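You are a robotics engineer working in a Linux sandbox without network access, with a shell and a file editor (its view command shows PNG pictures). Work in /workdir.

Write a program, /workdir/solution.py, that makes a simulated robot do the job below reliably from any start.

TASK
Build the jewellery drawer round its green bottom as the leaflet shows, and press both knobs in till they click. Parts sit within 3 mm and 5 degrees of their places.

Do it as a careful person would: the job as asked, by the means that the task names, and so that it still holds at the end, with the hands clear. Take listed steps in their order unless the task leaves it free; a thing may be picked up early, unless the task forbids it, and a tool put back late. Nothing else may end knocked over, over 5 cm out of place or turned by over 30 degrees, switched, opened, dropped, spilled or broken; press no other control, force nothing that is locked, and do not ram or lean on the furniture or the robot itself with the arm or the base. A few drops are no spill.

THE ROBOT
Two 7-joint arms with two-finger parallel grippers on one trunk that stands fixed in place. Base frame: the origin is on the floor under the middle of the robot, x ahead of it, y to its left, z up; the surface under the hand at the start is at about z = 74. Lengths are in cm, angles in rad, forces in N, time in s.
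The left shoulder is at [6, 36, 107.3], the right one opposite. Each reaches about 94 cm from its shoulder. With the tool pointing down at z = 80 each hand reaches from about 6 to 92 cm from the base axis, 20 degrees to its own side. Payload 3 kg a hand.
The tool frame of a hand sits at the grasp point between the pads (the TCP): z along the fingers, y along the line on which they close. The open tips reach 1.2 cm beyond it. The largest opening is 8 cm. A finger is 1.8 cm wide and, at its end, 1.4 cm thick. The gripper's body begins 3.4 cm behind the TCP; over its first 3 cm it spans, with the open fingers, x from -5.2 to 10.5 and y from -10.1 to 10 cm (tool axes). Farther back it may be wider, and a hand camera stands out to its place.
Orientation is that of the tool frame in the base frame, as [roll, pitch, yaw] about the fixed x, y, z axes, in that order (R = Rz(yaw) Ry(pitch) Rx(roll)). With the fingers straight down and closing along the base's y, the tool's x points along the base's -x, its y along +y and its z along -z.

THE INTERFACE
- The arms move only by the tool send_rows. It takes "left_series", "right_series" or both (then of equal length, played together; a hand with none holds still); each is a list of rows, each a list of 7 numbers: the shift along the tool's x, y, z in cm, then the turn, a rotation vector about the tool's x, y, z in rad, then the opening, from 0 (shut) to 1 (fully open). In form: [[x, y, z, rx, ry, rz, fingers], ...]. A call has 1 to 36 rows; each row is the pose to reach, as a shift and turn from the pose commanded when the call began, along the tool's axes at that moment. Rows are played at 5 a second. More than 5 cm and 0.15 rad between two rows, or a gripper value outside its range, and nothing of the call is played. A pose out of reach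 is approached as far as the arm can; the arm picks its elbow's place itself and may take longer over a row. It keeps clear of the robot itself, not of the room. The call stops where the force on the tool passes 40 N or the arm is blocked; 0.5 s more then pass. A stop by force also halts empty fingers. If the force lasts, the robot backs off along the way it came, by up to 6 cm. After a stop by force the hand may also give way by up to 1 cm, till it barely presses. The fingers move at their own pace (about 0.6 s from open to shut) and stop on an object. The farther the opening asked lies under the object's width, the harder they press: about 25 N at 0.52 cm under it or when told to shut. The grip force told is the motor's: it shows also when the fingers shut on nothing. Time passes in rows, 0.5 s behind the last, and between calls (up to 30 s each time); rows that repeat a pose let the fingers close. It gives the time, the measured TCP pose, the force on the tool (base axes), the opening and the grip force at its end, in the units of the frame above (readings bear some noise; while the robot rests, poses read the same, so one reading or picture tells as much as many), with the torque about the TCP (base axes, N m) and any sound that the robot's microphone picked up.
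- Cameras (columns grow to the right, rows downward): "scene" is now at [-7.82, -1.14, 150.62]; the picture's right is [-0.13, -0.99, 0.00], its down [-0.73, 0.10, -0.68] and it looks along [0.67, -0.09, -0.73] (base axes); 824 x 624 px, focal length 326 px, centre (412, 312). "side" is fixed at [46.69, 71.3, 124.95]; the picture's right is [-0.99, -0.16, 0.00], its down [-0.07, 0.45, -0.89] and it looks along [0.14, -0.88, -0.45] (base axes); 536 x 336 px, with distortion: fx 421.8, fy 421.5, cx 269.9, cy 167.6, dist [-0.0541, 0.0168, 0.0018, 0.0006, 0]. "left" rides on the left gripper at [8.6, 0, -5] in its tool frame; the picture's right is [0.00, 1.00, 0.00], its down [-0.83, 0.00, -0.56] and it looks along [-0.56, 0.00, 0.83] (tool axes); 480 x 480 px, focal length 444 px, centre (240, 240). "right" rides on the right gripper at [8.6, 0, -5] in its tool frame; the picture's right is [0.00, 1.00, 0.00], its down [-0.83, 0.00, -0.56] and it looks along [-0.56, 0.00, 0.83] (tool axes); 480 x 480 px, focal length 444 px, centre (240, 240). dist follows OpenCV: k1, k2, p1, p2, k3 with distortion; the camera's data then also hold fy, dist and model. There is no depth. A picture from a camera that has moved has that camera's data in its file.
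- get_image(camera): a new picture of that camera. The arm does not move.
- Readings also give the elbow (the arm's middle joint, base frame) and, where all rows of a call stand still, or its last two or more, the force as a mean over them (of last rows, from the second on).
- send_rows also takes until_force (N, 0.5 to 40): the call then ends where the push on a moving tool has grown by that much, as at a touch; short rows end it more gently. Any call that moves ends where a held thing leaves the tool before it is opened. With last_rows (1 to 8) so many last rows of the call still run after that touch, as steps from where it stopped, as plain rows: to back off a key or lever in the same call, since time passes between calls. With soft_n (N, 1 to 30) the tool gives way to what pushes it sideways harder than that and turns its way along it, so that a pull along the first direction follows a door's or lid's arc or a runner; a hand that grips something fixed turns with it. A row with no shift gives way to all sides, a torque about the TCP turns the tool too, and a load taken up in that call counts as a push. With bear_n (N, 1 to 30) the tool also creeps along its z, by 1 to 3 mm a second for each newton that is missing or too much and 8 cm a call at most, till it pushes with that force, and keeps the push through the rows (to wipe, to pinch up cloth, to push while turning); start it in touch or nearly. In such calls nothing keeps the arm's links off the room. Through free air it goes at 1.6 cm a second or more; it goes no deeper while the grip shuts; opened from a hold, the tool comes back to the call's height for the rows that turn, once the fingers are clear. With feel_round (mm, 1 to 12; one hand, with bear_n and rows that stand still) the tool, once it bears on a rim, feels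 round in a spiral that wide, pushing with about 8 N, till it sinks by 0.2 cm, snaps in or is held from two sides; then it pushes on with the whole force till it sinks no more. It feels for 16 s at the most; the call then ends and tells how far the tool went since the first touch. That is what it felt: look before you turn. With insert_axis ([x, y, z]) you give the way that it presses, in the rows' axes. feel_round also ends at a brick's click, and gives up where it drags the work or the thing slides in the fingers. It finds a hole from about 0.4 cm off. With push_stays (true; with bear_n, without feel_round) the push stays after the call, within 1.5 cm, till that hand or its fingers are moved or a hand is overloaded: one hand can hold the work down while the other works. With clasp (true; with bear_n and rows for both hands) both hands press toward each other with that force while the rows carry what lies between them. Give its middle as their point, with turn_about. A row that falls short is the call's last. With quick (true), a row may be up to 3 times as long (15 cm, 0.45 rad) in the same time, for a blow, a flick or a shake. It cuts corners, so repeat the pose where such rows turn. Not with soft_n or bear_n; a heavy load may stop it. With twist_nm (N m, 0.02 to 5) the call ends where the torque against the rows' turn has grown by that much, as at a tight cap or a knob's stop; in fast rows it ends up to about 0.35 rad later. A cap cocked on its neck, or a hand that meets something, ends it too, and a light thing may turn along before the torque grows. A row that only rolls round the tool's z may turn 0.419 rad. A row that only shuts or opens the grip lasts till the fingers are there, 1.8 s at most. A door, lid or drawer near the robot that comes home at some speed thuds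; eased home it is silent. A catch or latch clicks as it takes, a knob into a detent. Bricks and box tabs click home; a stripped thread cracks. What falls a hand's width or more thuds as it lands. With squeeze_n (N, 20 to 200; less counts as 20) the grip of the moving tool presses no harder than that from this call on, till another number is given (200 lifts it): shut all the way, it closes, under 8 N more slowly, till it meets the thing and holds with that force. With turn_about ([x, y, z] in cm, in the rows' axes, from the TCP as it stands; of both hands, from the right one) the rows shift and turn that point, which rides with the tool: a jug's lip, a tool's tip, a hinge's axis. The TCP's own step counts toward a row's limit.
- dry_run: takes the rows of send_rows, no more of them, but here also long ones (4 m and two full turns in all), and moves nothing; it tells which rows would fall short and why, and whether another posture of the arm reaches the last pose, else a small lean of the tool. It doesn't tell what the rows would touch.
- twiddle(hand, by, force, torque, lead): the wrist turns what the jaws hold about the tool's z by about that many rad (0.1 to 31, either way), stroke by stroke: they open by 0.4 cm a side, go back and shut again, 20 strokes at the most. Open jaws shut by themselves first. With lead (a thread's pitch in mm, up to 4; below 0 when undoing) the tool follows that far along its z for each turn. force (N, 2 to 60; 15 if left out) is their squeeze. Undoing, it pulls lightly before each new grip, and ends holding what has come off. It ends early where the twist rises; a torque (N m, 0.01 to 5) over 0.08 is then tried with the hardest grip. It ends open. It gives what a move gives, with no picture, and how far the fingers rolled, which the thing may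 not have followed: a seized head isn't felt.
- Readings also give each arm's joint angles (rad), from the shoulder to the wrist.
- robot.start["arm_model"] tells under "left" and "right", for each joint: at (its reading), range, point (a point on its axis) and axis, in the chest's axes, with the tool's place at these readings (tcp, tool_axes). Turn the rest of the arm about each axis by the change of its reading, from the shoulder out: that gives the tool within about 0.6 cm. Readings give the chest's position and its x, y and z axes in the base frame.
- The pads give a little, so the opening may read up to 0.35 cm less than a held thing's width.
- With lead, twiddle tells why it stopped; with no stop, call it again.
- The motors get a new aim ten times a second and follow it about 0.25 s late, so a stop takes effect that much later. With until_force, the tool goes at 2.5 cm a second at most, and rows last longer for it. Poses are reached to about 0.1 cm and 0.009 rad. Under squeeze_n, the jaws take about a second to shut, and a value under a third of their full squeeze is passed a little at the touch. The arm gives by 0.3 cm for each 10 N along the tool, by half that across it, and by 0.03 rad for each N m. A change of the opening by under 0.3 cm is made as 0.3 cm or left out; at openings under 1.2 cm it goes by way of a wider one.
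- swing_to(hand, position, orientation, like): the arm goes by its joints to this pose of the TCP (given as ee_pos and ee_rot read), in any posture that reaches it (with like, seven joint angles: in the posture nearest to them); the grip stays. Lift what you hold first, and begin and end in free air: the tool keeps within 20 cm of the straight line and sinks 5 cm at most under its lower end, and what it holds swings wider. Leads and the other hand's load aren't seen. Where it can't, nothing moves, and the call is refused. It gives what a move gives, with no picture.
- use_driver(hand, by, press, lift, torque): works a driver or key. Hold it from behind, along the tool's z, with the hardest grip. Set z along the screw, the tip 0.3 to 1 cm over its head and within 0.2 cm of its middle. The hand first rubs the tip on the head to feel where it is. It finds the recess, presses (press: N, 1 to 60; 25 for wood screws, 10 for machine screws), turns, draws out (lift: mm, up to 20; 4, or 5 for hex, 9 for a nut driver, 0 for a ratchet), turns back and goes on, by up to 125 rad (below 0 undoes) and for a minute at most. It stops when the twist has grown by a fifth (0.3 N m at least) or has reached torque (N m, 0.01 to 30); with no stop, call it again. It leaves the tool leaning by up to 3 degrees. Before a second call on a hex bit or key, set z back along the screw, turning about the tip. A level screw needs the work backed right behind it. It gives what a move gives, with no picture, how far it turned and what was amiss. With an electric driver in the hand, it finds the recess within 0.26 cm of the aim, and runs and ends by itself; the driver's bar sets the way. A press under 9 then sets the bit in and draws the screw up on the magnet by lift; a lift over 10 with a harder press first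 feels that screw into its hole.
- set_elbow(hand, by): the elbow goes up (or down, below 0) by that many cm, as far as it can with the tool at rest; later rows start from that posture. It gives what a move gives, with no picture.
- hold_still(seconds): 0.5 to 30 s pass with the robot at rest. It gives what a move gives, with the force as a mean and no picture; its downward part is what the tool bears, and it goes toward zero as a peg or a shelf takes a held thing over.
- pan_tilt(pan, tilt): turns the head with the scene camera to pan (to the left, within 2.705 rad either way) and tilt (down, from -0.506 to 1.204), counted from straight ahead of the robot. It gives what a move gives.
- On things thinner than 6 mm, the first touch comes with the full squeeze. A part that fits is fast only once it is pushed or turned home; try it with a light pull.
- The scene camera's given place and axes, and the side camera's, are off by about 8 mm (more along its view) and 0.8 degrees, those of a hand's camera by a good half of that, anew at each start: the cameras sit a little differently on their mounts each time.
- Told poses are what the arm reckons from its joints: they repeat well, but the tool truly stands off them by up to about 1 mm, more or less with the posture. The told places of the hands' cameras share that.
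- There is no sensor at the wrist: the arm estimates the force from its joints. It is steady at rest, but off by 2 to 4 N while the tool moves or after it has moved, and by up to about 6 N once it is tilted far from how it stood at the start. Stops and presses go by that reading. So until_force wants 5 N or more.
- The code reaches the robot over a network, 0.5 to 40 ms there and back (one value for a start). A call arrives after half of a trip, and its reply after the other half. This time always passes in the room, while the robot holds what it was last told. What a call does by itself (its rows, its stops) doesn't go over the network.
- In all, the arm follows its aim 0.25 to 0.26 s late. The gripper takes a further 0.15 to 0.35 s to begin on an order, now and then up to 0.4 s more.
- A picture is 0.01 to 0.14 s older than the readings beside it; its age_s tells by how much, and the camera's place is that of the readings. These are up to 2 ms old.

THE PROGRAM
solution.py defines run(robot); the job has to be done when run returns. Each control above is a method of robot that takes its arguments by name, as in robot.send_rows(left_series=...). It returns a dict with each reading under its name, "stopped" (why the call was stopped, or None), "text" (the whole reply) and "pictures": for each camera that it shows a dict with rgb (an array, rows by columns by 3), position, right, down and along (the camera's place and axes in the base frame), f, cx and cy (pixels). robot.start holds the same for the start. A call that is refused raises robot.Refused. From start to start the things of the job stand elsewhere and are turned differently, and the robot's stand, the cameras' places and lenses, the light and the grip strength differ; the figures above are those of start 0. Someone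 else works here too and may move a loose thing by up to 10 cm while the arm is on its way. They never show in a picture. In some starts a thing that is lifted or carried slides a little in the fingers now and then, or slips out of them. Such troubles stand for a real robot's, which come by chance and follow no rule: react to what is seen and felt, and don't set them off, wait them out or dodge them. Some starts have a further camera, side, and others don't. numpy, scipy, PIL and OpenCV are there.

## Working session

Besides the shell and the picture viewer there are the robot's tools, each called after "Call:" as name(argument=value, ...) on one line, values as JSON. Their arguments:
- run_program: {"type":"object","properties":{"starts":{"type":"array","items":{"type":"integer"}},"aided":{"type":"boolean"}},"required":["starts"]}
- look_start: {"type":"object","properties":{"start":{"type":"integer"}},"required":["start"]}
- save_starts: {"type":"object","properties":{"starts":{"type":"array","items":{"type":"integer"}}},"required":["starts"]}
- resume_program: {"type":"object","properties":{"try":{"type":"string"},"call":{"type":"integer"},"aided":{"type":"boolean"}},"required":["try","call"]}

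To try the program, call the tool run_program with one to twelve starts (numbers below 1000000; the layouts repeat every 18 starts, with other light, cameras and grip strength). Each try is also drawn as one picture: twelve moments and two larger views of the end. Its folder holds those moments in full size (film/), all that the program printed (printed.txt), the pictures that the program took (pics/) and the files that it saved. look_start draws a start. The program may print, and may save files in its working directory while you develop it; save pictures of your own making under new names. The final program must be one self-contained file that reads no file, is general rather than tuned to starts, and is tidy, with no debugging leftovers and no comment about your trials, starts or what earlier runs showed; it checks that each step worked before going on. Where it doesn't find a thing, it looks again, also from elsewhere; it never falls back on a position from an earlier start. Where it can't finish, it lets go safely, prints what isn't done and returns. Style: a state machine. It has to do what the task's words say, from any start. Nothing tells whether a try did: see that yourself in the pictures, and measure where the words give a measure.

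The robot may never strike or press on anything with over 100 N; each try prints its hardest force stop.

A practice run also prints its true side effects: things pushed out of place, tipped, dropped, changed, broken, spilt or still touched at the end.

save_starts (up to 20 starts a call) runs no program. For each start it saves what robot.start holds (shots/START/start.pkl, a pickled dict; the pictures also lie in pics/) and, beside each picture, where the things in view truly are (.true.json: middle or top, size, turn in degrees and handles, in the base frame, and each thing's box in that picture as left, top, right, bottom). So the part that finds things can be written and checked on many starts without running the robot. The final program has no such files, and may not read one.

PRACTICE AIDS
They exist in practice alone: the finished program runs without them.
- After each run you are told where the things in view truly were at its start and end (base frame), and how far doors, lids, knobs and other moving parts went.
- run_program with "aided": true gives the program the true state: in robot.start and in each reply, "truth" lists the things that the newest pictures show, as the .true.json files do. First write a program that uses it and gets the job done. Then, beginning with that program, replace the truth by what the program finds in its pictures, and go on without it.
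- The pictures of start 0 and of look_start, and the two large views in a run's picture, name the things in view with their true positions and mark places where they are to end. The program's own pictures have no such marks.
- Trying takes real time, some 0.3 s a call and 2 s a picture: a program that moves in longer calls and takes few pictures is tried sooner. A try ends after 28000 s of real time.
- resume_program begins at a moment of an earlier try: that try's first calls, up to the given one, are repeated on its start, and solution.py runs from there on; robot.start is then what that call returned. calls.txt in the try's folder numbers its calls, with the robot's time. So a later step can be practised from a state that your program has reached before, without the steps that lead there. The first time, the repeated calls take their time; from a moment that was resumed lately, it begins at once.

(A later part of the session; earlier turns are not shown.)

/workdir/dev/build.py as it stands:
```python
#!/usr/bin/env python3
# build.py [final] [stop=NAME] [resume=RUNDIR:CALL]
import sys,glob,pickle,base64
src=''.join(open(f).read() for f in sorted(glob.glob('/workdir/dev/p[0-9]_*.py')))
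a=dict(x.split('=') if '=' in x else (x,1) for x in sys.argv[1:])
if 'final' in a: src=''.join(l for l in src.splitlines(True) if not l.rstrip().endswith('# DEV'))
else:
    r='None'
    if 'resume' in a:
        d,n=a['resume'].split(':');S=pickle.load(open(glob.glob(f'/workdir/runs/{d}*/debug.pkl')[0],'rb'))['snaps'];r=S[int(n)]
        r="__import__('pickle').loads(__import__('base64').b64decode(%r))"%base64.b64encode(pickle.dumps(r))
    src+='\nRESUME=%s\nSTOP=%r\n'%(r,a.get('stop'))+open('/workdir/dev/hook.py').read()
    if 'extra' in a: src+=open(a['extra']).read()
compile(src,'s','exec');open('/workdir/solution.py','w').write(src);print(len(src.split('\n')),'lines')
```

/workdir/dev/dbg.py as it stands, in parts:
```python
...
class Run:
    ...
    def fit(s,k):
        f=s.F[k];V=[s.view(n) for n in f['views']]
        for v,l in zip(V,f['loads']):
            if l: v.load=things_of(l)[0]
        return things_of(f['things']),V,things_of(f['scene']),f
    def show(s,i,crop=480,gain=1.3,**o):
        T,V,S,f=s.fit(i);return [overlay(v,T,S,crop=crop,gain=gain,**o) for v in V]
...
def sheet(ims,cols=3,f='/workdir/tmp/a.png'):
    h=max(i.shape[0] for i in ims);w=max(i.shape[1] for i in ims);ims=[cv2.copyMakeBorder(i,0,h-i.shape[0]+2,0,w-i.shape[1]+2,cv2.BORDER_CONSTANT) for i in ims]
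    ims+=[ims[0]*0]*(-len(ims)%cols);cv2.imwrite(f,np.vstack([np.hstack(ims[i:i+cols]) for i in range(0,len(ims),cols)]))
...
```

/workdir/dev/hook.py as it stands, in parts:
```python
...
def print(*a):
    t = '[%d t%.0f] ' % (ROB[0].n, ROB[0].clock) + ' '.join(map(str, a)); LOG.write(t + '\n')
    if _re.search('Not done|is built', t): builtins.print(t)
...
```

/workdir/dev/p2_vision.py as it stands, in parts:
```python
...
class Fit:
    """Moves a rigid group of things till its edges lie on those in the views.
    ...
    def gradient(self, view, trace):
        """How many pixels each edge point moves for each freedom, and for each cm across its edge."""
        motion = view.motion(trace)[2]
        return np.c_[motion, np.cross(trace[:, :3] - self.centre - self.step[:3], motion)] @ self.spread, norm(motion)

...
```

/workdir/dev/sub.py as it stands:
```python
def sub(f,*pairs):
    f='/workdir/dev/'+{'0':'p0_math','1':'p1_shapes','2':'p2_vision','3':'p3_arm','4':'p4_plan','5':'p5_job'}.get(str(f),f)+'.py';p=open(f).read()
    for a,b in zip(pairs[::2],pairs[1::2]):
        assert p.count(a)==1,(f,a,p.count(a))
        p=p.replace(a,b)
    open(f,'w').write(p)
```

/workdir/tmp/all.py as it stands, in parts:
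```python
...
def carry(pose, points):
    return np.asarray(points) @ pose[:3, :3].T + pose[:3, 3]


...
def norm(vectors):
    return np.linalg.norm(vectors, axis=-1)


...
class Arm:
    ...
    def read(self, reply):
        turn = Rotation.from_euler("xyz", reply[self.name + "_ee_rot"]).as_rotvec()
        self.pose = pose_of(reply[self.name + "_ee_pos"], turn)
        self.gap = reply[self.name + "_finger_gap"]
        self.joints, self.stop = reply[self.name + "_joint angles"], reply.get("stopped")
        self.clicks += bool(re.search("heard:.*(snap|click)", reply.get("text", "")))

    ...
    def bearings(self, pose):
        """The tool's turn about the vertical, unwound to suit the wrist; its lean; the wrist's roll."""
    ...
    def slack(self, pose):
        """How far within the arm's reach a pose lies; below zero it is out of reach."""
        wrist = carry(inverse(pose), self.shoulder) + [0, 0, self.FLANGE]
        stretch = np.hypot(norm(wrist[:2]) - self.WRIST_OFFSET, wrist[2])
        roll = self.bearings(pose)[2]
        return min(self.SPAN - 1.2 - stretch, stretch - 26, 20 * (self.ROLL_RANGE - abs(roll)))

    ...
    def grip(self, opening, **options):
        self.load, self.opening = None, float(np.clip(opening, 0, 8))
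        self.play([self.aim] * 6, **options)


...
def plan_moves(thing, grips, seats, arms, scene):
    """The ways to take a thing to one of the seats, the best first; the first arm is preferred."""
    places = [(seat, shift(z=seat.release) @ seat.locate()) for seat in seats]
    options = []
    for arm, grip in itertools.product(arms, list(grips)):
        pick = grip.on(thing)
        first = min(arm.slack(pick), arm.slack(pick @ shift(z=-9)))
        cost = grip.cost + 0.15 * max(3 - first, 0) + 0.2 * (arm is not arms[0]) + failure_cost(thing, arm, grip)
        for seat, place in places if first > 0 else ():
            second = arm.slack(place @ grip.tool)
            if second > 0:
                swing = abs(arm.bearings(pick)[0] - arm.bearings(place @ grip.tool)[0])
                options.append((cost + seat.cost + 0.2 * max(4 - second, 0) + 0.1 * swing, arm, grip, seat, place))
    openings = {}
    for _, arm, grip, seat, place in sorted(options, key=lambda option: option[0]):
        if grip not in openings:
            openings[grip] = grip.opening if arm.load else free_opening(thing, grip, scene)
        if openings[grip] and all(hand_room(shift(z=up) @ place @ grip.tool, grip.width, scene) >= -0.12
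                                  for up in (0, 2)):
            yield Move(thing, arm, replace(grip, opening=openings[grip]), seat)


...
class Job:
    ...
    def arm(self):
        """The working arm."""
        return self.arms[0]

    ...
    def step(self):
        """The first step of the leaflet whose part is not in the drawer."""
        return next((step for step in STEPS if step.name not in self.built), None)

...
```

```bash
cd /workdir && cat dev/p2_vision.py
```

```text
# ----------------------------------------------------------------------------------------- vision

TIP = np.array([0.9, 0, 1.03])  # between the fingertips, on the camera's side
HUES = np.array([[1, -1, 0], [0, -1, 1], [1 / 3] * 3], np.float32).T


def likeness(hues, low, high):
    """How well hues keep within their ranges, from 0 to 1."""
    beyond = np.maximum(np.maximum(low - hues, hues - high), 0) / np.float32([0.05, 0.03, 0.08])
    return np.exp(-0.5 * (beyond * beyond).sum(-1))


def sample(image, pixels):
    """The image's values at an array of pixel positions."""
    flat = np.asarray(pixels, np.float32).reshape(-1, 2)
    padded = np.vstack([flat, np.zeros((-len(flat) % 1024, 2), np.float32)]).reshape(-1, 1024, 2)
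    values = cv2.remap(image, padded, None, cv2.INTER_LINEAR, borderMode=cv2.BORDER_REPLICATE)
    return values.reshape(-1, *image.shape[2:])[:len(flat)].reshape(*pixels.shape[:-1], *image.shape[2:])


class View:
    """A picture of a hand camera, with the place that it was taken from."""

    def __init__(self, picture, arm):
        self.arm, self.tool, self.told = arm, arm.pose, told_pose(picture)
        self.rgb = np.ascontiguousarray(picture["rgb"], np.uint8)
        self.focal = picture["f"]
        self.centre = np.array([picture["cx"], picture["cy"]]) - 0.5
        self.fingers = Thing("fingers", arm.pose, Shape(make_fingers(arm.gap)))
        self.load = self.fingers

    @property
    def camera(self):
        return self.told @ self.arm.correction

    def smooth(self):
        return cv2.GaussianBlur(self.rgb.astype(np.float32), (0, 0), 0.7)

    def project(self, points):
        """Pixel positions and depths of points."""
        local = carry(inverse(self.camera), points)
        depth = np.maximum(local[..., 2], 1e-3)
        return self.centre + self.focal * local[..., :2] / depth[..., None], depth

    def shows(self, pixels, margin=3):
        return ((pixels > margin) & (pixels < np.array(self.rgb.shape[1::-1]) - 1 - margin)).all(-1)

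    def clear(self):
        """Mask of the pixels that the fingers leave free."""
        mask = np.ones(self.rgb.shape[:2], np.uint8)
        for solid in self.fingers.shape.solids:
            pixels = self.project(carry(self.tool, solid.corners))[0]
            cv2.fillConvexPoly(mask, cv2.convexHull(pixels.astype(np.int32)), 0)
        return cv2.erode(mask, np.ones((25, 25), np.uint8))

    def hues(self):
        """Redness, blueness and brightness of each pixel, as logarithms relative to the mat."""
        colours = np.log(self.smooth + 4)
        red, green, blue = colours.transpose(2, 0, 1)
        mat = (green - red > 0.14) & (blue - red > 0.14) & (green - blue < 0.12) & (self.clear > 0)
        if mat.sum() > 8000:
            self.arm.mat = np.median(colours[mat], axis=0)
        return (colours - self.arm.mat.astype(np.float32)) @ HUES

    def likeness(self, colour):
        """How well each pixel fits a colour."""
        low, high = np.array(COLOURS[colour], np.float32).T
        return np.maximum(likeness(self.hues, low, high), (self.smooth[..., 1] > 238) & (high[2] > 1))

    def outline(self, things, scene):
        """The edge points of things that show here: rows of point, tangent, tints and a silhouette flag."""
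        eye = self.camera[:3, 3]
        found = []
        for thing in things:
            edges = thing.shape.edges @ thing.pose[:3, :3].T
            point, tangent, first, second, bevel1, bevel2 = edges.transpose(1, 0, 2)
            point = point + thing.pose[:3, 3]
            sight = unit(eye - point)
            front1, front2 = (first * sight).sum(1), (second * sight).sum(1)
            rim = (front1 > 0) != (front2 > 0)
            crease = (front1 > 0) & (front2 > 0) & ((first * second).sum(1) < 0.8)
            share = np.where(rim, (front1 > 0) == (front1 + front2 > 0), 0.5)[:, None]
            inset = point - share * bevel1 - (1 - share) * bevel2
            keep = (rim | crease) & self.shows(self.project(point)[0]) & (abs((tangent * sight).sum(1)) < 0.97)
            tangent = tangent * np.copysign(1, (np.cross(sight, tangent) * (first + second)).sum(1))[:, None]
            found.append(np.c_[point, inset, tangent, thing.shape.tints, rim][keep])
        found = np.vstack(found)
        for other in {*things, *scene, self.fingers, self.load}:
            back = inverse(other.pose)
            found = found[~other.shape.hides(carry(back, found[:, :3]), carry(back, eye))]
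        return found[:, 3:]

    def motion(self, trace):
        """Where edge points show, the way across their edges, and how their shifts move them that way."""
        pixels, depth = self.project(trace[:, :3])
        across = unit(self.project(trace[:, :3] + 0.01 * trace[:, 3:6])[0] - pixels)[:, ::-1] * [1, -1]
        local = np.c_[across, -(across * (pixels - self.centre)).sum(1) / self.focal]
        return pixels, across, (local * (self.focal / depth)[:, None]) @ self.camera[:3, :3].T

    def profiles(self, trace, radius):
        """From -radius to radius pixels across edge points: slope, contrast and how well the colour suits."""
        pixels, across, _ = self.motion(trace)
        grid = (pixels[:, None, None] + across[:, None, None] * np.arange(-radius - 3, radius + 4)[:, None, None]
                + (across[:, ::-1] * [1, -1])[:, None, None] * np.array([-2.0, 0.0, 2.0])[:, None])
        colours = sample(self.smooth, grid).mean(2)
        slope = norm(colours[:, 4:-2] - colours[:, 2:-4])
        suits = likeness(sample(self.hues, grid).mean(2), trace[:, None, 6:9], trace[:, None, 9:12])
        suits = np.maximum(suits, (colours.max(2) > 245) & (trace[:, 11:12] > 1))
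        suits = np.minimum(suits[:, :-6], np.maximum(suits[:, 6:], trace[:, 12:]))
        return slope, slope / (20 + norm(colours[:, 3:-3])), 0.2 + 0.8 * suits


def freedom(shifts, turns, axes=np.eye(4)):
    """The spread of a pose as six twists: two loose shifts and a loose turn, then the tight ones.

    shifts and turns are standard deviations along and about the x, y and z of the given axes.
    """
    twists = np.kron(np.eye(2), axes[:3, :3]) * np.r_[shifts, turns]
    by_shift, by_turn = np.argsort(shifts)[::-1], 3 + np.argsort(turns)[::-1]
    return twists[:, [*by_shift[:2], by_turn[0], by_shift[2], *by_turn[1:]]]


def resting(place, yaw, height=0.06):
    """The freedom of a thing that stands on a level surface."""
    return freedom((place, place, min(height, 0.9 * place)), (1e-5, 1e-5, yaw))


class Fit:
    """Moves a rigid group of things till its edges lie on those in the views.

    support is the share of the edges that are seen where they should be; weakest is that share
    among the edges that pin down the least certain of the loose shifts.
    """

    CONTRAST = 0.05

    def __init__(self, things, views, spread, scene=()):
        self.things, self.views, self.spread, self.scene = things, views, spread, scene
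        self.start = [thing.pose for thing in things]
        self.centre = np.mean([thing.middle for thing in things], axis=0)
        self.support = self.weakest = 0.0
        self.set(np.zeros(6))
        if self.count >= 12:
            self.set(self.search())
            for width in (2.5, 1.6, 1.2, 1.0):
                self.set(self.refine(width), trace=False)

    def set(self, amounts, trace=True):
        before = self.things[0].pose
        self.amounts, self.step = amounts, self.spread @ amounts
        for thing, start in zip(self.things, self.start):
            thing.pose = nudged(start, self.step, self.centre)
        if trace:
            traces = [(view, view.outline(self.things, self.scene)) for view in self.views]
            self.traces = [pair for pair in traces if len(pair[1])]
            self.count = sum(len(trace) for _, trace in traces)
        else:
            step = self.things[0].pose @ inverse(before)
            for _, trace in self.traces:
                trace[:, :3], trace[:, 3:6] = carry(step, trace[:, :3]), trace[:, 3:6] @ step[:3, :3].T

    def gradient(self, view, trace):
        """How many pixels each edge point moves for each freedom, and for each cm across its edge."""
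        motion = view.motion(trace)[2]
        return np.c_[motion, np.cross(trace[:, :3] - self.centre - self.step[:3], motion)] @ self.spread, norm(motion)

    def search(self):
        """Tries a grid over the three loose freedoms."""
        traces = [(view, trace[::max(1, self.count // 500)]) for view, trace in self.traces]
        slopes = np.vstack([self.gradient(view, trace)[0][:, :3] for view, trace in traces])
        ranges = 2.5 * np.percentile(abs(slopes), 95, axis=0)
        steps = np.clip(np.ceil(ranges / 1.5), 1, 9).astype(int)
        radius = int(min(2.5 * abs(slopes).sum(1).max() + 4, 120))
        _, contrast, suits = np.hstack([view.profiles(trace, radius) for view, trace in traces])
        peaks = suits * (contrast >= ndimage.maximum_filter1d(contrast, 3)) * contrast / (contrast + 2 * self.CONTRAST)
        blur = max(1.2, 0.5 * (ranges / steps).max())
        reach = np.arange(-int(2.5 * blur), int(2.5 * blur) + 1)
        merit = np.max([np.roll(peaks, k, 1) * np.exp(-0.5 * (k / blur) ** 2) for k in reach], axis=0)
        grid = np.array(list(itertools.product(*[np.linspace(-2.5, 2.5, 2 * n + 1) for n in steps])))
        columns = np.clip(np.rint(grid @ slopes.T).astype(int) + radius, 0, 2 * radius)
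        scores = merit[np.arange(len(merit)), columns].mean(1) - 0.002 * (grid ** 2).sum(1)
        return np.r_[grid[scores.argmax()], 0, 0, 0]

    def refine(self, width):
        """One robust least-squares step on the edges that lie within some widths."""
        if not self.traces:
            return self.amounts
        gradient, pixels = map(np.concatenate, zip(*[self.gradient(view, trace) for view, trace in self.traces]))
        slope, contrast, suits = np.hstack([view.profiles(trace, 10) for view, trace in self.traces])
        scale = np.minimum(width * np.maximum(pixels / 30, 1.0), 4.0)
        peak = (slope[:, 1:-1] >= slope[:, :-2]) & (slope[:, 1:-1] > slope[:, 2:])
        nearness = np.exp(-0.5 * (np.arange(-9, 10) / scale[:, None]) ** 2)
        rows, best = np.arange(len(slope)), 1 + (peak * np.sqrt(contrast * suits)[:, 1:-1] * nearness).argmax(1)
        before, top, after = (slope[rows, best + k] for k in (-1, 0, 1))
        offset = best - 10 + np.clip(0.5 * (after - before) / np.maximum(2 * top - before - after, 1e-6), -1, 1)
        strength = contrast[rows, best] ** 2 / (contrast[rows, best] ** 2 + self.CONTRAST ** 2)
        hit = suits[rows, best] * strength * np.exp(-0.5 * (offset / scale) ** 2)
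        weighted = gradient.T * hit / (6 * (0.4 ** 2 + (0.012 * pixels) ** 2))
        shifts = gradient[:, :2] / pixels[:, None] / norm(self.spread[:, :2].T)
        self.support = hit.mean()
        self.weakest = eigvalsh(shifts.T * hit @ shifts, shifts.T @ shifts + 0.2 * np.eye(2))[0]
        return self.amounts + np.linalg.solve(np.eye(6) + weighted @ gradient, weighted @ offset - self.amounts)

    def pixels_from(self, pose):
        """How far the edges have moved in the first picture, at the most, since the first thing had a pose."""
        view, trace = self.traces[0]
        pixels, across, _ = view.motion(trace)
        before = view.project(carry(pose @ inverse(self.things[0].pose), trace[:, :3]))[0]
        return abs(((pixels - before) * across).sum(1)).max()

    def ground(self):
        """Puts the things back at the height that they are known to have."""
        for thing in self.things:
            thing.pose = shift(z=-self.step[2]) @ thing.pose
        return self

    def undo(self):
        for thing, start in zip(self.things, self.start):
            thing.pose = start


def refit(thing, views, scene, reach, lengthwise=0.0):
    """Measures a thing that lies within about the reach of its pose, or some more along its length."""
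    size = thing.shape.size
    length = thing.pose[:3, size.argmax()]
    axes, turn = spin(Z, np.arctan2(length[1], length[0])), min(2.5 * reach / size.max(), 0.2)
    along = max(reach, lengthwise * norm(length[:2]))
    if thing.steady:
        return Fit([thing], views, freedom((along, reach, min(0.09, 0.9 * reach)), (1e-5, 1e-5, turn), axes), scene).ground()
    roll, less = min(1.5 * reach / np.median(size), 0.2), 0.3 * reach
    for shifts, turns in (((along, reach, less), (0.3 * roll, 0.3 * turn, turn)),
                          ((0.9 * less, less, reach), (roll, 0.3 * turn, 0.3 * turn)),
                          ((less, 0.9 * less, reach), (0.3 * turn, turn, 0.3 * turn)),
                          ((less, less, 0.9 * less), (0.3 * roll, 0.3 * turn, 0.3 * turn))):
        fit = Fit([thing], views, freedom(shifts, turns, axes), scene)
    return fit


def shared_features(views):
    """Rows of two views' numbers and the rays along which their cameras see the same feature."""
    sift, matcher = cv2.SIFT_create(nfeatures=900, contrastThreshold=0.015), cv2.BFMatcher()
    features = []
    for view in views:
        spots, marks = sift.detectAndCompute(cv2.cvtColor(view.rgb, cv2.COLOR_RGB2GRAY), view.clear)
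        pixels = np.array([spot.pt for spot in spots]).reshape(-1, 2) - 0.25
        features.append((np.c_[(pixels - view.centre) / view.focal, np.ones(len(spots))], marks))
    pairs = []
    for i, j in itertools.combinations(range(len(views)), 2):
        if min(len(features[i][0]), len(features[j][0])) > 2:
            pairs += [(i, j, *features[i][0][best.queryIdx], *features[j][0][best.trainIdx])
                      for best, next_best in matcher.knnMatch(features[i][1], features[j][1], k=2)
                      if best.distance < 0.72 * next_best.distance]
    return np.array(pairs)


def fingertip_ray(views):
    """The ray along which a camera sees the point between its fingertips, or None if they are not made out."""
    view = copy.copy(views[0])
    view.smooth = np.mean([other.smooth for other in views], axis=0)
    half = view.arm.gap / 2
    plates = [box((0.87, TIP[0]), (s * (half + 0.93), s * (half + 1.43)), (-0.55, TIP[2])) for s in (-1, 1)]
    tips = view.fingers = view.load = Thing("fingertips", view.tool, Shape(plates, colour="white"))
    fit = Fit([tips], [view], freedom((0.3, 0.35, 0.1), (1e-5, 1e-5, 0.002), view.camera))
    LOG.write(f"  TIPS {fit.support:.2f} {fit.step.round(2)} {turn_of(view.arm.correction) * 50} {view.arm.correction[:3, 3]}\n")  # DEV
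    return unit(carry(inverse(view.camera) @ tips.pose, TIP)) if fit.support > 0.4 else None


def calibrate(arm, views):
    """Finds how the camera truly sits on the hand, from features that the views share and from the fingertips."""
    pairs = shared_features(views)
    if len(pairs) < 60:
        raise Trouble(f"the {arm.name} camera shows too little to be calibrated")
    first, second = pairs[:, :2].astype(int).T
    told, focal = np.array([view.told for view in views]), views[0].focal

    def misses(values, scale, tip_ray):
        correction = pose_of(values[:3], values[3:] / 50)
        cameras = told @ correction
        ray1 = np.einsum("nij,nj->ni", cameras[first, :3, :3], pairs[:, 2:5])
        ray2 = np.einsum("nij,nj->ni", cameras[second, :3, :3], pairs[:, 5:8])
        base = unit(cameras[first, :3, 3] - cameras[second, :3, 3])
        plane1, plane2 = np.cross(base, ray1), np.cross(base, ray2)
        miss = focal * (plane1 * ray2).sum(1) / np.hypot(norm(plane1), norm(plane2))
        tip_miss = [] if tip_ray is None else unit(carry(inverse(arm.mount @ correction), TIP)) - tip_ray
        return np.r_[miss / np.hypot(miss, scale), 0.3 * values, np.multiply(tip_miss, 2 * focal)]

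    values = np.zeros(6)
    for anchored in (False, True, True):
        tip_ray = fingertip_ray(views) if anchored else None
        for scale in (10, 4, 1.5, 0.8):
            values = least_squares(misses, values, args=(scale, tip_ray)).x
        arm.correction = pose_of(values[:3], values[3:] / 50)


class Finder:
    """Looks for things in a set of views, by their colour seen from above and then by their edges."""

    CORNER, CELL, CELLS = np.array([20.0, -68.0]), 0.25, (368, 544)

    def __init__(self, views, area=None):
        self.views, self.layers, self.likenesses = views, {}, {}
        self.area = self.find_mat() if area is None else area

    def layer(self, colour, height):
        """A map of how much a level plane shows a colour, averaged over the views."""
        height = round(height * 3) / 3
        if (colour, height) not in self.layers:
            cells = np.indices(self.CELLS).transpose(1, 2, 0) * self.CELL + self.CORNER
            points = np.dstack([cells, np.full(self.CELLS, height)]).astype(np.float32)
            if colour not in self.likenesses:
                self.likenesses = {colour: [np.dstack([view.likeness(colour) * view.clear, view.clear])
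                                            for view in self.views]}
            total = np.zeros((*self.CELLS, 2), np.float32)
            for view, likeness in zip(self.views, self.likenesses[colour]):
                pixels = view.project(points)[0].astype(np.float32)
                steepness = unit(view.camera[:3, 3] - points)[..., 2:]
                total += cv2.remap(likeness, pixels, None, cv2.INTER_LINEAR) * steepness ** 4
            self.layers[colour, height] = total[..., 0] / np.maximum(total[..., 1], 0.05)
        return self.layers[colour, height]

    def find_mat(self):
        """The region that the work mat covers."""
        labels, count = ndimage.label(ndimage.binary_opening(self.layer("mat", TABLE) > 0.6, iterations=3))
        if not count:
            raise Trouble("the work mat is not in sight")
        cells = np.argwhere(labels == 1 + np.bincount(labels.ravel())[1:].argmax())
        return region(cv2.boxPoints(cv2.minAreaRect(np.float32(cells * self.CELL + self.CORNER))))

    def guesses(self, shape, stance, scene, count):
        """The best poses by colour alone, with their scores; the stance tells the way up and the height."""
        tops, rings, centre = top_view(shape, stance)
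        level = np.median(tops[:, 2])
        pitch = 1 if np.ptp(tops[:, :2], axis=0).min() < 3 else 2
        seeds = cv2.blur(self.layer(shape.colour, level), (3, 3)) > 0.25
        cells = np.argwhere(seeds[::pitch, ::pitch]) * pitch
        places = np.c_[cells * self.CELL + self.CORNER, np.full(len(cells), level - 0.15)]
        free = self.area.distance(places) < (3.5 if shape.size.max() < 30 else -10)
        for thing in scene:
            free &= thing.distance(places) > 0
        cells, places = cells[free], places[free]
        yaws = np.arange(0, 2 * np.pi, np.clip(0.3 / norm(tops[:, :2]).max(), 0.025, 0.3))
        scores = np.zeros((len(yaws), len(cells)), np.float32)
        for points, weight in ((tops, 1 / len(tops)), (rings, -1 / len(rings))):
            for x, y, z in points:
                layer = np.pad(self.layer(shape.colour, z), 100)
                offsets = complex(x, y) * np.exp(1j * yaws) / self.CELL + (100 + 100j)
                flat = np.rint(offsets.real).astype(int) * layer.shape[1] + np.rint(offsets.imag).astype(int)
                scores += weight * layer.ravel()[flat[:, None] + cells @ [layer.shape[1], 1]]
        best, guesses = scores.max(0), []
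        while len(guesses) < count and best.max(initial=0) > 0.15:
            k = best.argmax()
            pose = shift(*places[k, :2]) @ spin(Z, yaws[scores[:, k].argmax()]) @ shift(*-centre) @ stance
            guesses.append((best[k], pose))
            best[shape.distance(carry(inverse(pose), places)) < 0.6] = 0
        return guesses

    def find(self, kinds, stance, scene):
        """The best match for any of the kinds, which share one outline, and how sure it is."""
        best, merit = None, 0
        for score, pose in self.guesses(SHAPES[kinds[0]], stance, scene, 3):
            if score > merit:
                under = [*carry(pose, SHAPES[kinds[0]].middle)[:2], TABLE + 0.25]
                if any(other.kind == "bottom" and other.distance(under) < 0 for other in scene):
                    pose = shift(z=0.5) @ pose
                thing, support = best_turn(kinds, pose, self.views, scene)
                if score * support > merit and all(thing.overlap(other) < 0.3 for other in scene):
                    best, merit = thing, score * support
        return best, merit

    def sightings(self, kind, scene):
        """Poses at which a kind's colour shows, in any stance and also on top of things; the best first."""
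        shape, found = SHAPES[kind], []
        for stance, height in itertools.product(stances(kind), (0, 1.3, 3, 5)):
            found += [(score, pose) for score, pose in self.guesses(shape, shift(z=height) @ stance, scene, 3)
                      if surface(carry(pose, shape.skin), scene).max() > TABLE + height - 0.9]
        return [pose for _, pose in sorted(found, key=lambda pair: -pair[0])]

    def match(self, kind, poses, berths, scene):
        """The best match and its edges' support: right in one of the berths, or let down from one of the poses."""
        shape, matches = SHAPES[kind], []
        for berth in berths:
            thing = Thing(kind, berth)
            matches.append((thing, refit(thing, self.views, scene, 0.15).support + 0.05))
        for pose in poses:
            rest = settled(shape, pose, scene)
            floor = surface(carry(pose, [shape.centroid]), scene)[0]
            flat = shift(z=floor - carry(pose, shape.corners)[:, 2].min()) @ pose
            matches.append(best_turn([kind], flat, self.views, scene, floor < TABLE + 0.6))
            if max(apart(rest, flat)) > 0.1:
                matches.append(best_turn([kind], rest, self.views, scene, False))
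        matches = [pair for pair in matches if all(pair[0].overlap(other) < 0.45 for other in scene)]
        return max(matches, key=lambda pair: pair[1] - 0.05 * (not pair[0].steady), default=(None, 0.0))


def top_view(shape, stance):
    """Points on a shape's coloured top and in a ring round it, about their centre; that centre."""
    solids = [solid.moved(stance) for solid in shape.painted]
    corners = np.vstack([solid.corners[:, :2] for solid in solids])
    low, high = corners.min(0), corners.max(0)
    grid = np.mgrid[low[0] - 1:high[0] + 1:0.11, low[1] - 1:high[1] + 1:0.11].reshape(2, -1).T
    spans = [solid.span(np.c_[grid, np.zeros(len(grid))], Z) for solid in solids]
    heights = np.max([np.where(leave > enter, leave, 0) for enter, leave in spans], axis=0)
    tops = np.c_[grid, heights][heights > 0]
    gaps, nearest = cKDTree(tops[:, :2]).query(grid, distance_upper_bound=0.7)
    around = (gaps > 0.3) & (gaps < 0.7)
    centre, chooser, chosen = (low + high) / 2, np.random.default_rng(0), []
    rings = np.c_[grid[around], tops[nearest[around], 2]]
    for points in (tops, rings[shape.distance(carry(inverse(stance), rings)) > 0]):
        points = points - [*centre, 0]
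        odds = 0.1 + (norm(points[:, :2]) / norm(points[:, :2]).max()) ** 8
        chosen.append(chooser.choice(points, 70, p=odds / odds.sum()))
    return *chosen, centre


def best_turn(kinds, pose, views, scene, steady=True):
    """Fits the kinds at the turns that look alike; gives the best thing and its edges' support."""
    upright = pose[2, 2] > 0.8
    turns = 9 if kinds[0] == ("pull" if upright else "knob") else 1 if upright and kinds[0] in LIKE_TURNED else 2
    fits = []
    for kind, k in itertools.product(kinds, range(turns)):
        shape = SHAPES[kind]
        normal = pose[:3, np.abs(pose[2, :3]).argmax()]
        axis = Z if steady else normal * np.sign(normal[2])
        start = nudged(pose, np.r_[0, 0, 0, 2 * np.pi * k / turns * axis], carry(pose, shape.middle))
        fits.append(refit(Thing(kind, start, steady=steady), views, scene, 0.2 if steady else 0.3, shape.size.max() / 40))
    best = max(fits, key=lambda fit: fit.support)
    return best.things[0], best.support
```

```bash
cd /workdir && export OMP_NUM_THREADS=1 OPENBLAS_NUM_THREADS=1 && python3 - <<'E'
exec(open('dev/dbg.py').read())
R=Run('020_start45')
sheet(R.show(65)+R.show(69)+R.show(96)+R.show(98))
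E
```

```text
(no output)
```

View /workdir/tmp/a.png

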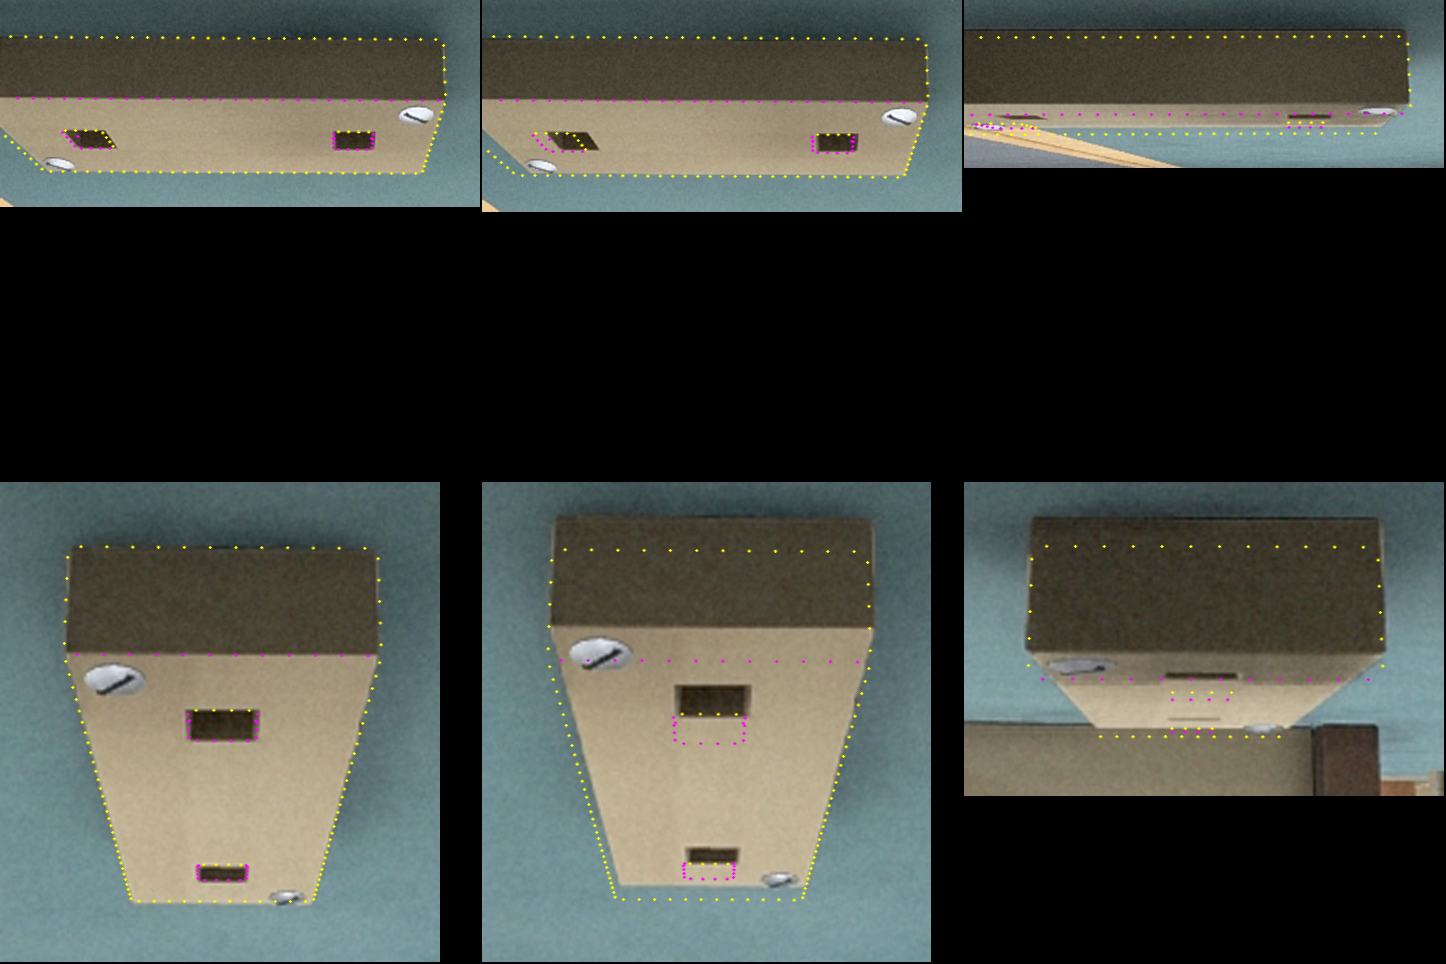

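```bash
cd /workdir && export OMP_NUM_THREADS=1 OPENBLAS_NUM_THREADS=1 && cat dev/sub.py && cp -r dev tmp/dev_ctx6 && cat > tmp/e.py <<'E'
exec(open('/workdir/dev/sub.py').read())
sub(2,'''        """Tries a grid over the three loose freedoms."""
        traces = [(view, trace[::max(1, self.count // 500)]) for view, trace in self.traces]
        slopes = np.vstack([self.gradient(view, trace)[0][:, :3] for view, trace in traces])
        ranges = 2.5 * np.percentile(abs(slopes), 95, axis=0)
''','''        """Tries a grid over the three freedoms that move the edges most."""
        traces = [(view, trace[::max(1, self.count // 500)]) for view, trace in self.traces]
        slopes = np.vstack([self.gradient(view, trace)[0] for view, trace in traces])
        ranges = 2.5 * np.percentile(abs(slopes), 95, axis=0)
        loose = np.argsort(-ranges)[:3]
        slopes, ranges = slopes[:, loose], ranges[loose]
''','''        return np.r_[grid[scores.argmax()], 0, 0, 0]''','''        return grid[scores.argmax()] @ np.eye(6)[loose]''')
E
python3 tmp/e.py && cat > tmp/rp.py <<'E'
# replay logged fits with the present code and compare with the log
import sys,re
exec(open('/workdir/dev/dbg.py').read())
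for pre in sys.argv[1:]:
    R=Run(pre);L=open(R.dir+'/log.txt').read();old={int(m[1]):(float(m[2]),m[0]) for m in re.finditer(r'fit(\d+) .* sup (\d\.\d+)/.*',L)}
    ds=[]
    for k,f in enumerate(R.F[:700]):
        T,V,S,f=R.fit(k)
        for t,s in zip(T,f['start']): t.pose=s
        ends=[d[1] for d in f['things']]
        F=Fit(T,V,f['spread'],S)
        d=norm(T[0].corners-carry(ends[0],T[0].shape.corners)).max();ds.append((F.support-old[k][0],d))
        if abs(ds[-1][0])>0.06: print(f['state'],old[k][1],'->','%.2f'%F.support,F.step.round(2))
    ds=np.array(ds);print(pre,len(ds),'mean d support %.4f'%ds[:,0].mean(),'moved >0.05:',(ds[:,1]>0.05).sum())
E
(timeout 550 python3 tmp/rp.py 020_start45 018_start40 > tmp/o1.txt 2>&1 &) ; timeout 550 python3 tmp/rp.py 018_start37 018_start44 > tmp/o2.txt 2>&1; sleep 20; cut -c1-170 tmp/o1.txt | tail -50; cut -c1-170 tmp/o2.txt | tail -40
```

```text
def sub(f,*pairs):
    f='/workdir/dev/'+{'0':'p0_math','1':'p1_shapes','2':'p2_vision','3':'p3_arm','4':'p4_plan','5':'p5_job'}.get(str(f),f)+'.py';p=open(f).read()
    for a,b in zip(pairs[::2],pairs[1::2]):
        assert p.count(a)==1,(f,a,p.count(a))
        p=p.replace(a,b)
    open(f,'w').write(p)
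align fit28 knob [680] sup 0.59/0.28 n 85 [-0.01 -0.04 -0.01] [ 0.002  0.023 -0.   ] -> 0.47 [ 0.07 -0.04  0.08 -0.01 -0.07 -0.  ]
pick fit52 knob [709] sup 0.67/0.42 n 96 [-0.12 -0.05 -0.1 ] [ 0.     0.001 -0.   ] -> 0.75 [-0.12 -0.07 -0.09  0.    0.   -0.  ]
approach fit65 stand [740] sup 0.78/0.61 n 142 [ 0.25  0.02 -0.22] [ 0. -0.  0.] -> 0.84 [ 0.3   0.03 -0.25  0.   -0.    0.  ]
align fit69 stand [740, 742] sup 0.46/0.51 n 253 [-0.3  -0.07 -0.05] [-0.     0.     0.001] -> 0.81 [ 0.04  0.01 -0.24  0.   -0.    0.  ]
align fit98 stand [815, 817] sup 0.30/0.21 n 206 [ 0.05  0.26 -0.06] [-0.     0.    -0.003] -> 0.74 [ 0.   -0.   -0.25  0.    0.    0.  ]
approach fit124 stand [898] sup 0.48/0.05 n 90 [ 0.02  0.43 -0.25] [-0.    -0.     0.001] -> 0.82 [ 0.02  0.08 -0.26  0.   -0.    0.  ]
align fit126 stand [898, 900] sup 0.24/0.20 n 180 [ 0.08 -0.09 -0.03] [ 0.    -0.     0.001] -> 0.56 [-0.   -0.05 -0.28  0.   -0.    0.  ]
approach fit147 stand [935] sup 0.33/0.11 n 84 [ 0.02  0.17 -0.2 ] [ 0.    -0.     0.001] -> 0.52 [-0.    0.22 -0.26 -0.   -0.    0.  ]
align fit149 stand [935, 937] sup 0.26/0.22 n 172 [ 0.06 -0.27 -0.03] [0.    0.    0.001] -> 0.57 [-0.02 -0.03 -0.28 -0.   -0.    0.  ]
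align fit177 stand [1018, 1020] sup 0.19/0.11 n 175 [ 0.09  0.06 -0.  ] [-0.     0.    -0.001] -> 0.48 [-0.01  0.13 -0.28  0.    0.   -0.  ]
align fit202 stand [1055, 1057] sup 0.19/0.12 n 178 [ 0.1  -0.04 -0.01] [ 0.     0.    -0.001] -> 0.44 [-0.01  0.18 -0.28 -0.    0.   -0.  ]
align fit230 stand [1138, 1140] sup 0.18/0.15 n 178 [-0.06  0.3  -0.03] [0. 0. 0.] -> 0.41 [-0.    0.27 -0.27  0.    0.   -0.  ]
020_start45 269 mean d support 0.0084 moved >0.05: 15
pick fit2 pull [56] sup 0.79/0.12 n 135 [ 0.03 -0.05  0.04] [0. 0. 0.] -> 0.89 [ 0.03 -0.13 -0.12 -0.    0.    0.  ]
align fit20 face [105] sup 0.39/0.27 n 68 [ 0.04  0.02 -0.01] [-0.002  0.002  0.004] -> 0.79 [ 0.06  0.03 -0.01 -0.    0.    0.  ]
lower fit25 face [112] sup 0.63/0.60 n 68 [-0.   -0.02 -0.  ] [ 0.001 -0.    -0.001] -> 0.70 [-0.01 -0.01 -0.01  0.   -0.   -0.  ]
pick fit51 face [161] sup 0.61/0.51 n 112 [ 0.    0.11 -0.33] [-0.001  0.    -0.003] -> 0.52 [-0.09 -0.08 -0.14  0.    0.   -0.  ]
pick fit52 face [161] sup 0.70/0.52 n 122 [-0.    0.04 -0.37] [ 0.004  0.    -0.002] -> 0.62 [ 0.    0.21 -0.36  0.    0.   -0.  ]
pick fit66 face [176] sup 0.70/0.70 n 73 [-0.07 -0.04 -0.06] [0.    0.001 0.002] -> 0.85 [-0.   -0.06  0.02  0.   -0.   -0.  ]
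lower fit343 short divider [391] sup 0.58/0.00 n 29 [-0.    0.01  0.07] [-0.002 -0.042  0.   ] -> 0.66 [-0.    0.02  0.07 -0.   -0.03  0.  ]
lower fit423 short divider [445] sup 0.59/0.09 n 14 [ 0.1  -0.01 -0.25] [ 0.002  0.045 -0.   ] -> 0.73 [ 0.04 -0.01 -0.24  0.    0.04 -0.  ]
lower fit462 roll [505] sup 0.76/0.00 n 16 [-0.  0.  0.] [ 0. -0.  0.] -> 0.68 [-0.  0.  0.  0. -0.  0.]
lower fit463 roll [505] sup 0.72/0.00 n 16 [-0.    0.    0.03] [ 0.003 -0.     0.   ] -> 0.65 [-0.    0.    0.02  0.   -0.    0.  ]
lower fit600 pillow [660] sup 0.89/0.38 n 33 [ 0.11 -0.   -0.04] [-0.    -0.005 -0.   ] -> 0.81 [ 0.08 -0.   -0.04 -0.   -0.01 -0.  ]
pick fit686 pull [741] sup 0.71/0.09 n 124 [ 0.05 -0.04  0.03] [0. 0. 0.] -> 0.82 [ 0.06 -0.13 -0.11 -0.    0.    0.  ]
018_start40 700 mean d support 0.0008 moved >0.05: 27
lower fit289 short divider [313] sup 0.98/0.00 n 14 [0.   0.   0.01] [ 0.     0.013 -0.   ] -> 0.86 [ 0.    0.    0.01  0.    0.01 -0.  ]
lower fit290 short divider [313] sup 0.52/0.00 n 16 [0.   0.   0.08] [ 0.     0.006 -0.   ] -> 0.86 [ 0.    0.    0.02  0.    0.01 -0.  ]
lower fit339 short divider [352] sup 0.97/0.00 n 20 [0.   0.01 0.  ] [-0. -0.  0.] -> 0.88 [ 0.    0.01  0.   -0.   -0.    0.  ]
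lower fit340 short divider [352] sup 0.89/0.00 n 20 [0.   0.   0.05] [-0. -0.  0.] -> 0.97 [ 0.    0.01  0.04 -0.   -0.    0.  ]
lower fit341 short divider [352] sup 0.81/0.22 n 26 [-0.19  0.01 -0.06] [-0.002 -0.048  0.   ] -> 0.97 [-0.    0.    0.01 -0.   -0.01  0.  ]
lower fit344 short divider [354] sup 0.97/0.00 n 12 [-0.   -0.01  0.01] [ 0. -0. -0.] -> 0.84 [-0.   -0.01  0.01  0.   -0.   -0.  ]
lower fit345 short divider [354] sup 0.97/0.00 n 12 [-0.   -0.01  0.  ] [-0.    -0.004 -0.   ] -> 0.85 [-0.   -0.01 -0.   -0.   -0.   -0.  ]
lower fit346 short divider [354] sup 0.97/0.00 n 12 [ 0.   -0.01  0.  ] [-0.    -0.003 -0.   ] -> 0.84 [ 0.   -0.01  0.   -0.   -0.   -0.  ]
lower fit354 short divider [356] sup 0.41/0.00 n 8 [ 0.02 -0.   -0.13] [ 0.001  0.018 -0.   ] -> 0.74 [ 0.04  0.01 -0.23  0.    0.02  0.  ]
check fit399 roll [400, 402] sup 0.65/0.38 n 177 [ 0.   -0.06  0.12] [ 0.043  0.018 -0.009] -> 0.72 [-0.    0.   -0.01  0.   -0.   -0.  ]
approach fit441 roll [449] sup 0.87/0.76 n 96 [ 0.01 -0.01 -0.16] [ 0.005  0.151 -0.   ] -> 0.94 [ 0.01 -0.01 -0.03 -0.   -0.01 -0.  ]
lower fit611 knob [619] sup 0.63/0.32 n 64 [ 0.01  0.   -0.02] [0.01  0.009 0.   ] -> 0.55 [ 0.02  0.   -0.02  0.01  0.01  0.  ]
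018_start37 700 mean d support -0.0010 moved >0.05: 15
lower fit62 left side [162] sup 0.84/0.31 n 72 [-0.04 -0.03 -0.03] [ 0.001 -0.     0.003] -> 0.45 [ 0.14 -0.02  0.23  0.    0.02  0.  ]
lower fit288 short divider [330] sup 0.45/0.10 n 51 [ 0.24  0.   -0.05] [-0.    -0.005  0.001] -> 0.84 [ 0.    0.01 -0.   -0.   -0.01  0.  ]
lower fit290 short divider [332] sup 0.73/0.00 n 18 [0.   0.02 0.  ] [-0.    -0.001  0.001] -> 0.88 [ 0.    0.02  0.02 -0.   -0.    0.  ]
lower fit291 short divider [332] sup 0.72/0.00 n 22 [ 0.    0.02 -0.  ] [-0.001 -0.01   0.001] -> 0.88 [ 0.    0.01 -0.01 -0.   -0.01  0.  ]
lower fit292 short divider [332] sup 0.37/0.12 n 42 [ 1.1  -0.02 -0.05] [0.    0.012 0.001] -> 0.81 [-0.    0.01  0.01 -0.   -0.01  0.  ]
lower fit337 short divider [365] sup 0.72/0.15 n 32 [-0.01 -0.01 -0.01] [ 0.    -0.001  0.001] -> 0.80 [-0.01 -0.01 -0.01  0.   -0.    0.  ]
approach fit379 roll [394] sup 0.74/0.64 n 103 [ 0.04  0.01 -0.13] [-0.012  0.     0.002] -> 0.86 [ 0.04 -0.03 -0.06 -0.    0.    0.  ]
check fit428 roll [446, 448] sup 0.73/0.38 n 202 [-0.01 -0.03  0.02] [-0.012  0.028 -0.002] -> 0.64 [-0.01  0.    0.12 -0.    0.03 -0.  ]
check fit495 roll [510, 512] sup 0.65/0.29 n 148 [-0.02  0.03 -0.07] [-0.003  0.072 -0.004] -> 0.57 [-0.03 -0.02  0.29 -0.17 -0.02 -0.03]
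pick fit656 knob [726] sup 0.82/0.45 n 68 [ 0.02 -0.01  0.07] [ 0.017  0.031 -0.   ] -> 0.72 [ 0.01 -0.    0.06  0.02  0.03 -0.  ]
018_start44 700 mean d support -0.0008 moved >0.05: 16
```

```bash
cd /workdir && export OMP_NUM_THREADS=1 OPENBLAS_NUM_THREADS=1 && cat > tmp/e.py <<'E'
exec(open('/workdir/dev/sub.py').read())
sub(2,'''"""Tries a grid over the three freedoms that move the edges most."""''','''"""Tries a grid over the two loose shifts and that other freedom which moves the edges most."""''',
'''loose = np.argsort(-ranges)[:3]''','''loose = [0, 1, 2 + ranges[2:].argmax()]''',
'''six twists: two loose shifts and a loose turn, then the tight ones.''','''six twists, the two loosest shifts first.''',
'''    by_shift, by_turn = np.argsort(shifts)[::-1], 3 + np.argsort(turns)[::-1]
    return twists[:, [*by_shift[:2], by_turn[0], by_shift[2], *by_turn[1:]]]''','''    return twists[:, [*np.argsort(shifts)[::-1], 3, 4, 5]]''')
sub(4,'''        for seat, place in places if first > 0 else ():
            second = arm.slack(place @ grip.tool)
            if second > 0:
                swing = abs(arm.bearings(pick)[0] - arm.bearings(place @ grip.tool)[0])
                options.append((cost + seat.cost + 0.2 * max(4 - second, 0) + 0.1 * swing, arm, grip, seat, place))
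''','''        for seat, place in places if first > 0 else ():
            second = arm.slack(place @ grip.tool)
            if second > 0:
                rolls = arm.bearings(pick)[2], arm.bearings(place @ grip.tool)[2]
                strain = 0.1 * np.ptp(rolls) + 0.04 * np.dot(rolls, rolls) + 0.2 * max(4 - second, 0)
                options.append((cost + seat.cost + strain, arm, grip, seat, place))
''')
E
python3 tmp/e.py; (timeout 550 python3 tmp/rp.py 020_start45 018_start40 > tmp/o1.txt 2>&1 &) ; timeout 550 python3 tmp/rp.py 018_start37 018_start44 > tmp/o2.txt 2>&1; sleep 10; cut -c1-150 tmp/o1.txt | grep -v stand; cut -c1-150 tmp/o2.txt; python3 dev/build.py
```

```text
align fit28 knob [680] sup 0.59/0.28 n 85 [-0.01 -0.04 -0.01] [ 0.002  0.023 -0.   ] -> 0.47 [ 0.07 -0.04  0.08 -0.01 -0.07 -0.  ]
pick fit52 knob [709] sup 0.67/0.42 n 96 [-0.12 -0.05 -0.1 ] [ 0.     0.001 -0.   ] -> 0.75 [-0.12 -0.07 -0.09  0.    0.   -0.  ]
020_start45 269 mean d support 0.0084 moved >0.05: 15
pick fit2 pull [56] sup 0.79/0.12 n 135 [ 0.03 -0.05  0.04] [0. 0. 0.] -> 0.89 [ 0.03 -0.13 -0.12 -0.    0.    0.  ]
approach fit15 face [103] sup 0.78/0.38 n 67 [ 0.04  0.01 -0.02] [0.002 0.002 0.003] -> 0.37 [ 0.01  0.03 -0.02 -0.    0.   -0.  ]
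lower fit25 face [112] sup 0.63/0.60 n 68 [-0.   -0.02 -0.  ] [ 0.001 -0.    -0.001] -> 0.70 [-0.01 -0.01 -0.01  0.   -0.   -0.  ]
pick fit51 face [161] sup 0.61/0.51 n 112 [ 0.    0.11 -0.33] [-0.001  0.    -0.003] -> 0.52 [-0.09 -0.08 -0.14  0.    0.   -0.  ]
pick fit52 face [161] sup 0.70/0.52 n 122 [-0.    0.04 -0.37] [ 0.004  0.    -0.002] -> 0.62 [ 0.    0.21 -0.36  0.    0.   -0.  ]
pick fit66 face [176] sup 0.70/0.70 n 73 [-0.07 -0.04 -0.06] [0.    0.001 0.002] -> 0.85 [-0.   -0.06  0.02  0.   -0.   -0.  ]
check fit437 short divider [452, 454] sup 0.88/0.67 n 180 [-0.02 -0.18 -0.04] [-0.149  0.008  0.002] -> 0.78 [ 0.  0.  0.  0. -0. -0.]
lower fit462 roll [505] sup 0.76/0.00 n 16 [-0.  0.  0.] [ 0. -0.  0.] -> 0.68 [-0.  0.  0.  0. -0.  0.]
lower fit463 roll [505] sup 0.72/0.00 n 16 [-0.    0.    0.03] [ 0.003 -0.     0.   ] -> 0.65 [-0.    0.    0.02  0.   -0.    0.  ]
pick fit686 pull [741] sup 0.71/0.09 n 124 [ 0.05 -0.04  0.03] [0. 0. 0.] -> 0.82 [ 0.06 -0.13 -0.11 -0.    0.    0.  ]
018_start40 700 mean d support -0.0013 moved >0.05: 23
lower fit288 short divider [313] sup 0.97/0.00 n 14 [-0.    0.    0.04] [-0.     0.001 -0.   ] -> 0.86 [-0.    0.    0.04 -0.    0.   -0.  ]
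lower fit339 short divider [352] sup 0.97/0.00 n 20 [0.   0.01 0.  ] [-0. -0.  0.] -> 0.88 [ 0.    0.01  0.   -0.   -0.    0.  ]
lower fit344 short divider [354] sup 0.97/0.00 n 12 [-0.   -0.01  0.01] [ 0. -0. -0.] -> 0.84 [-0.   -0.01  0.01  0.   -0.   -0.  ]
approach fit441 roll [449] sup 0.87/0.76 n 96 [ 0.01 -0.01 -0.16] [ 0.005  0.151 -0.   ] -> 0.94 [ 0.01 -0.01 -0.03 -0.   -0.01 -0.  ]
lower fit611 knob [619] sup 0.63/0.32 n 64 [ 0.01  0.   -0.02] [0.01  0.009 0.   ] -> 0.55 [ 0.02  0.   -0.02  0.01  0.01  0.  ]
018_start37 700 mean d support -0.0021 moved >0.05: 11
lower fit62 left side [162] sup 0.84/0.31 n 72 [-0.04 -0.03 -0.03] [ 0.001 -0.     0.003] -> 0.45 [ 0.14 -0.02  0.23  0.    0.02  0.  ]
lower fit290 short divider [332] sup 0.73/0.00 n 18 [0.   0.02 0.  ] [-0.    -0.001  0.001] -> 0.88 [ 0.    0.02  0.02 -0.   -0.    0.  ]
lower fit291 short divider [332] sup 0.72/0.00 n 22 [ 0.    0.02 -0.  ] [-0.001 -0.01   0.001] -> 0.88 [ 0.    0.02  0.   -0.   -0.01  0.  ]
lower fit292 short divider [332] sup 0.37/0.12 n 42 [ 1.1  -0.02 -0.05] [0.    0.012 0.001] -> 0.88 [ 0.    0.02  0.01 -0.   -0.01  0.  ]
approach fit379 roll [394] sup 0.74/0.64 n 103 [ 0.04  0.01 -0.13] [-0.012  0.     0.002] -> 0.86 [ 0.04 -0.03 -0.06 -0.    0.    0.  ]
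pick fit656 knob [726] sup 0.82/0.45 n 68 [ 0.02 -0.01  0.07] [ 0.017  0.031 -0.   ] -> 0.72 [ 0.01 -0.    0.06  0.02  0.03 -0.  ]
018_start44 700 mean d support -0.0009 moved >0.05: 9
2428 lines
```

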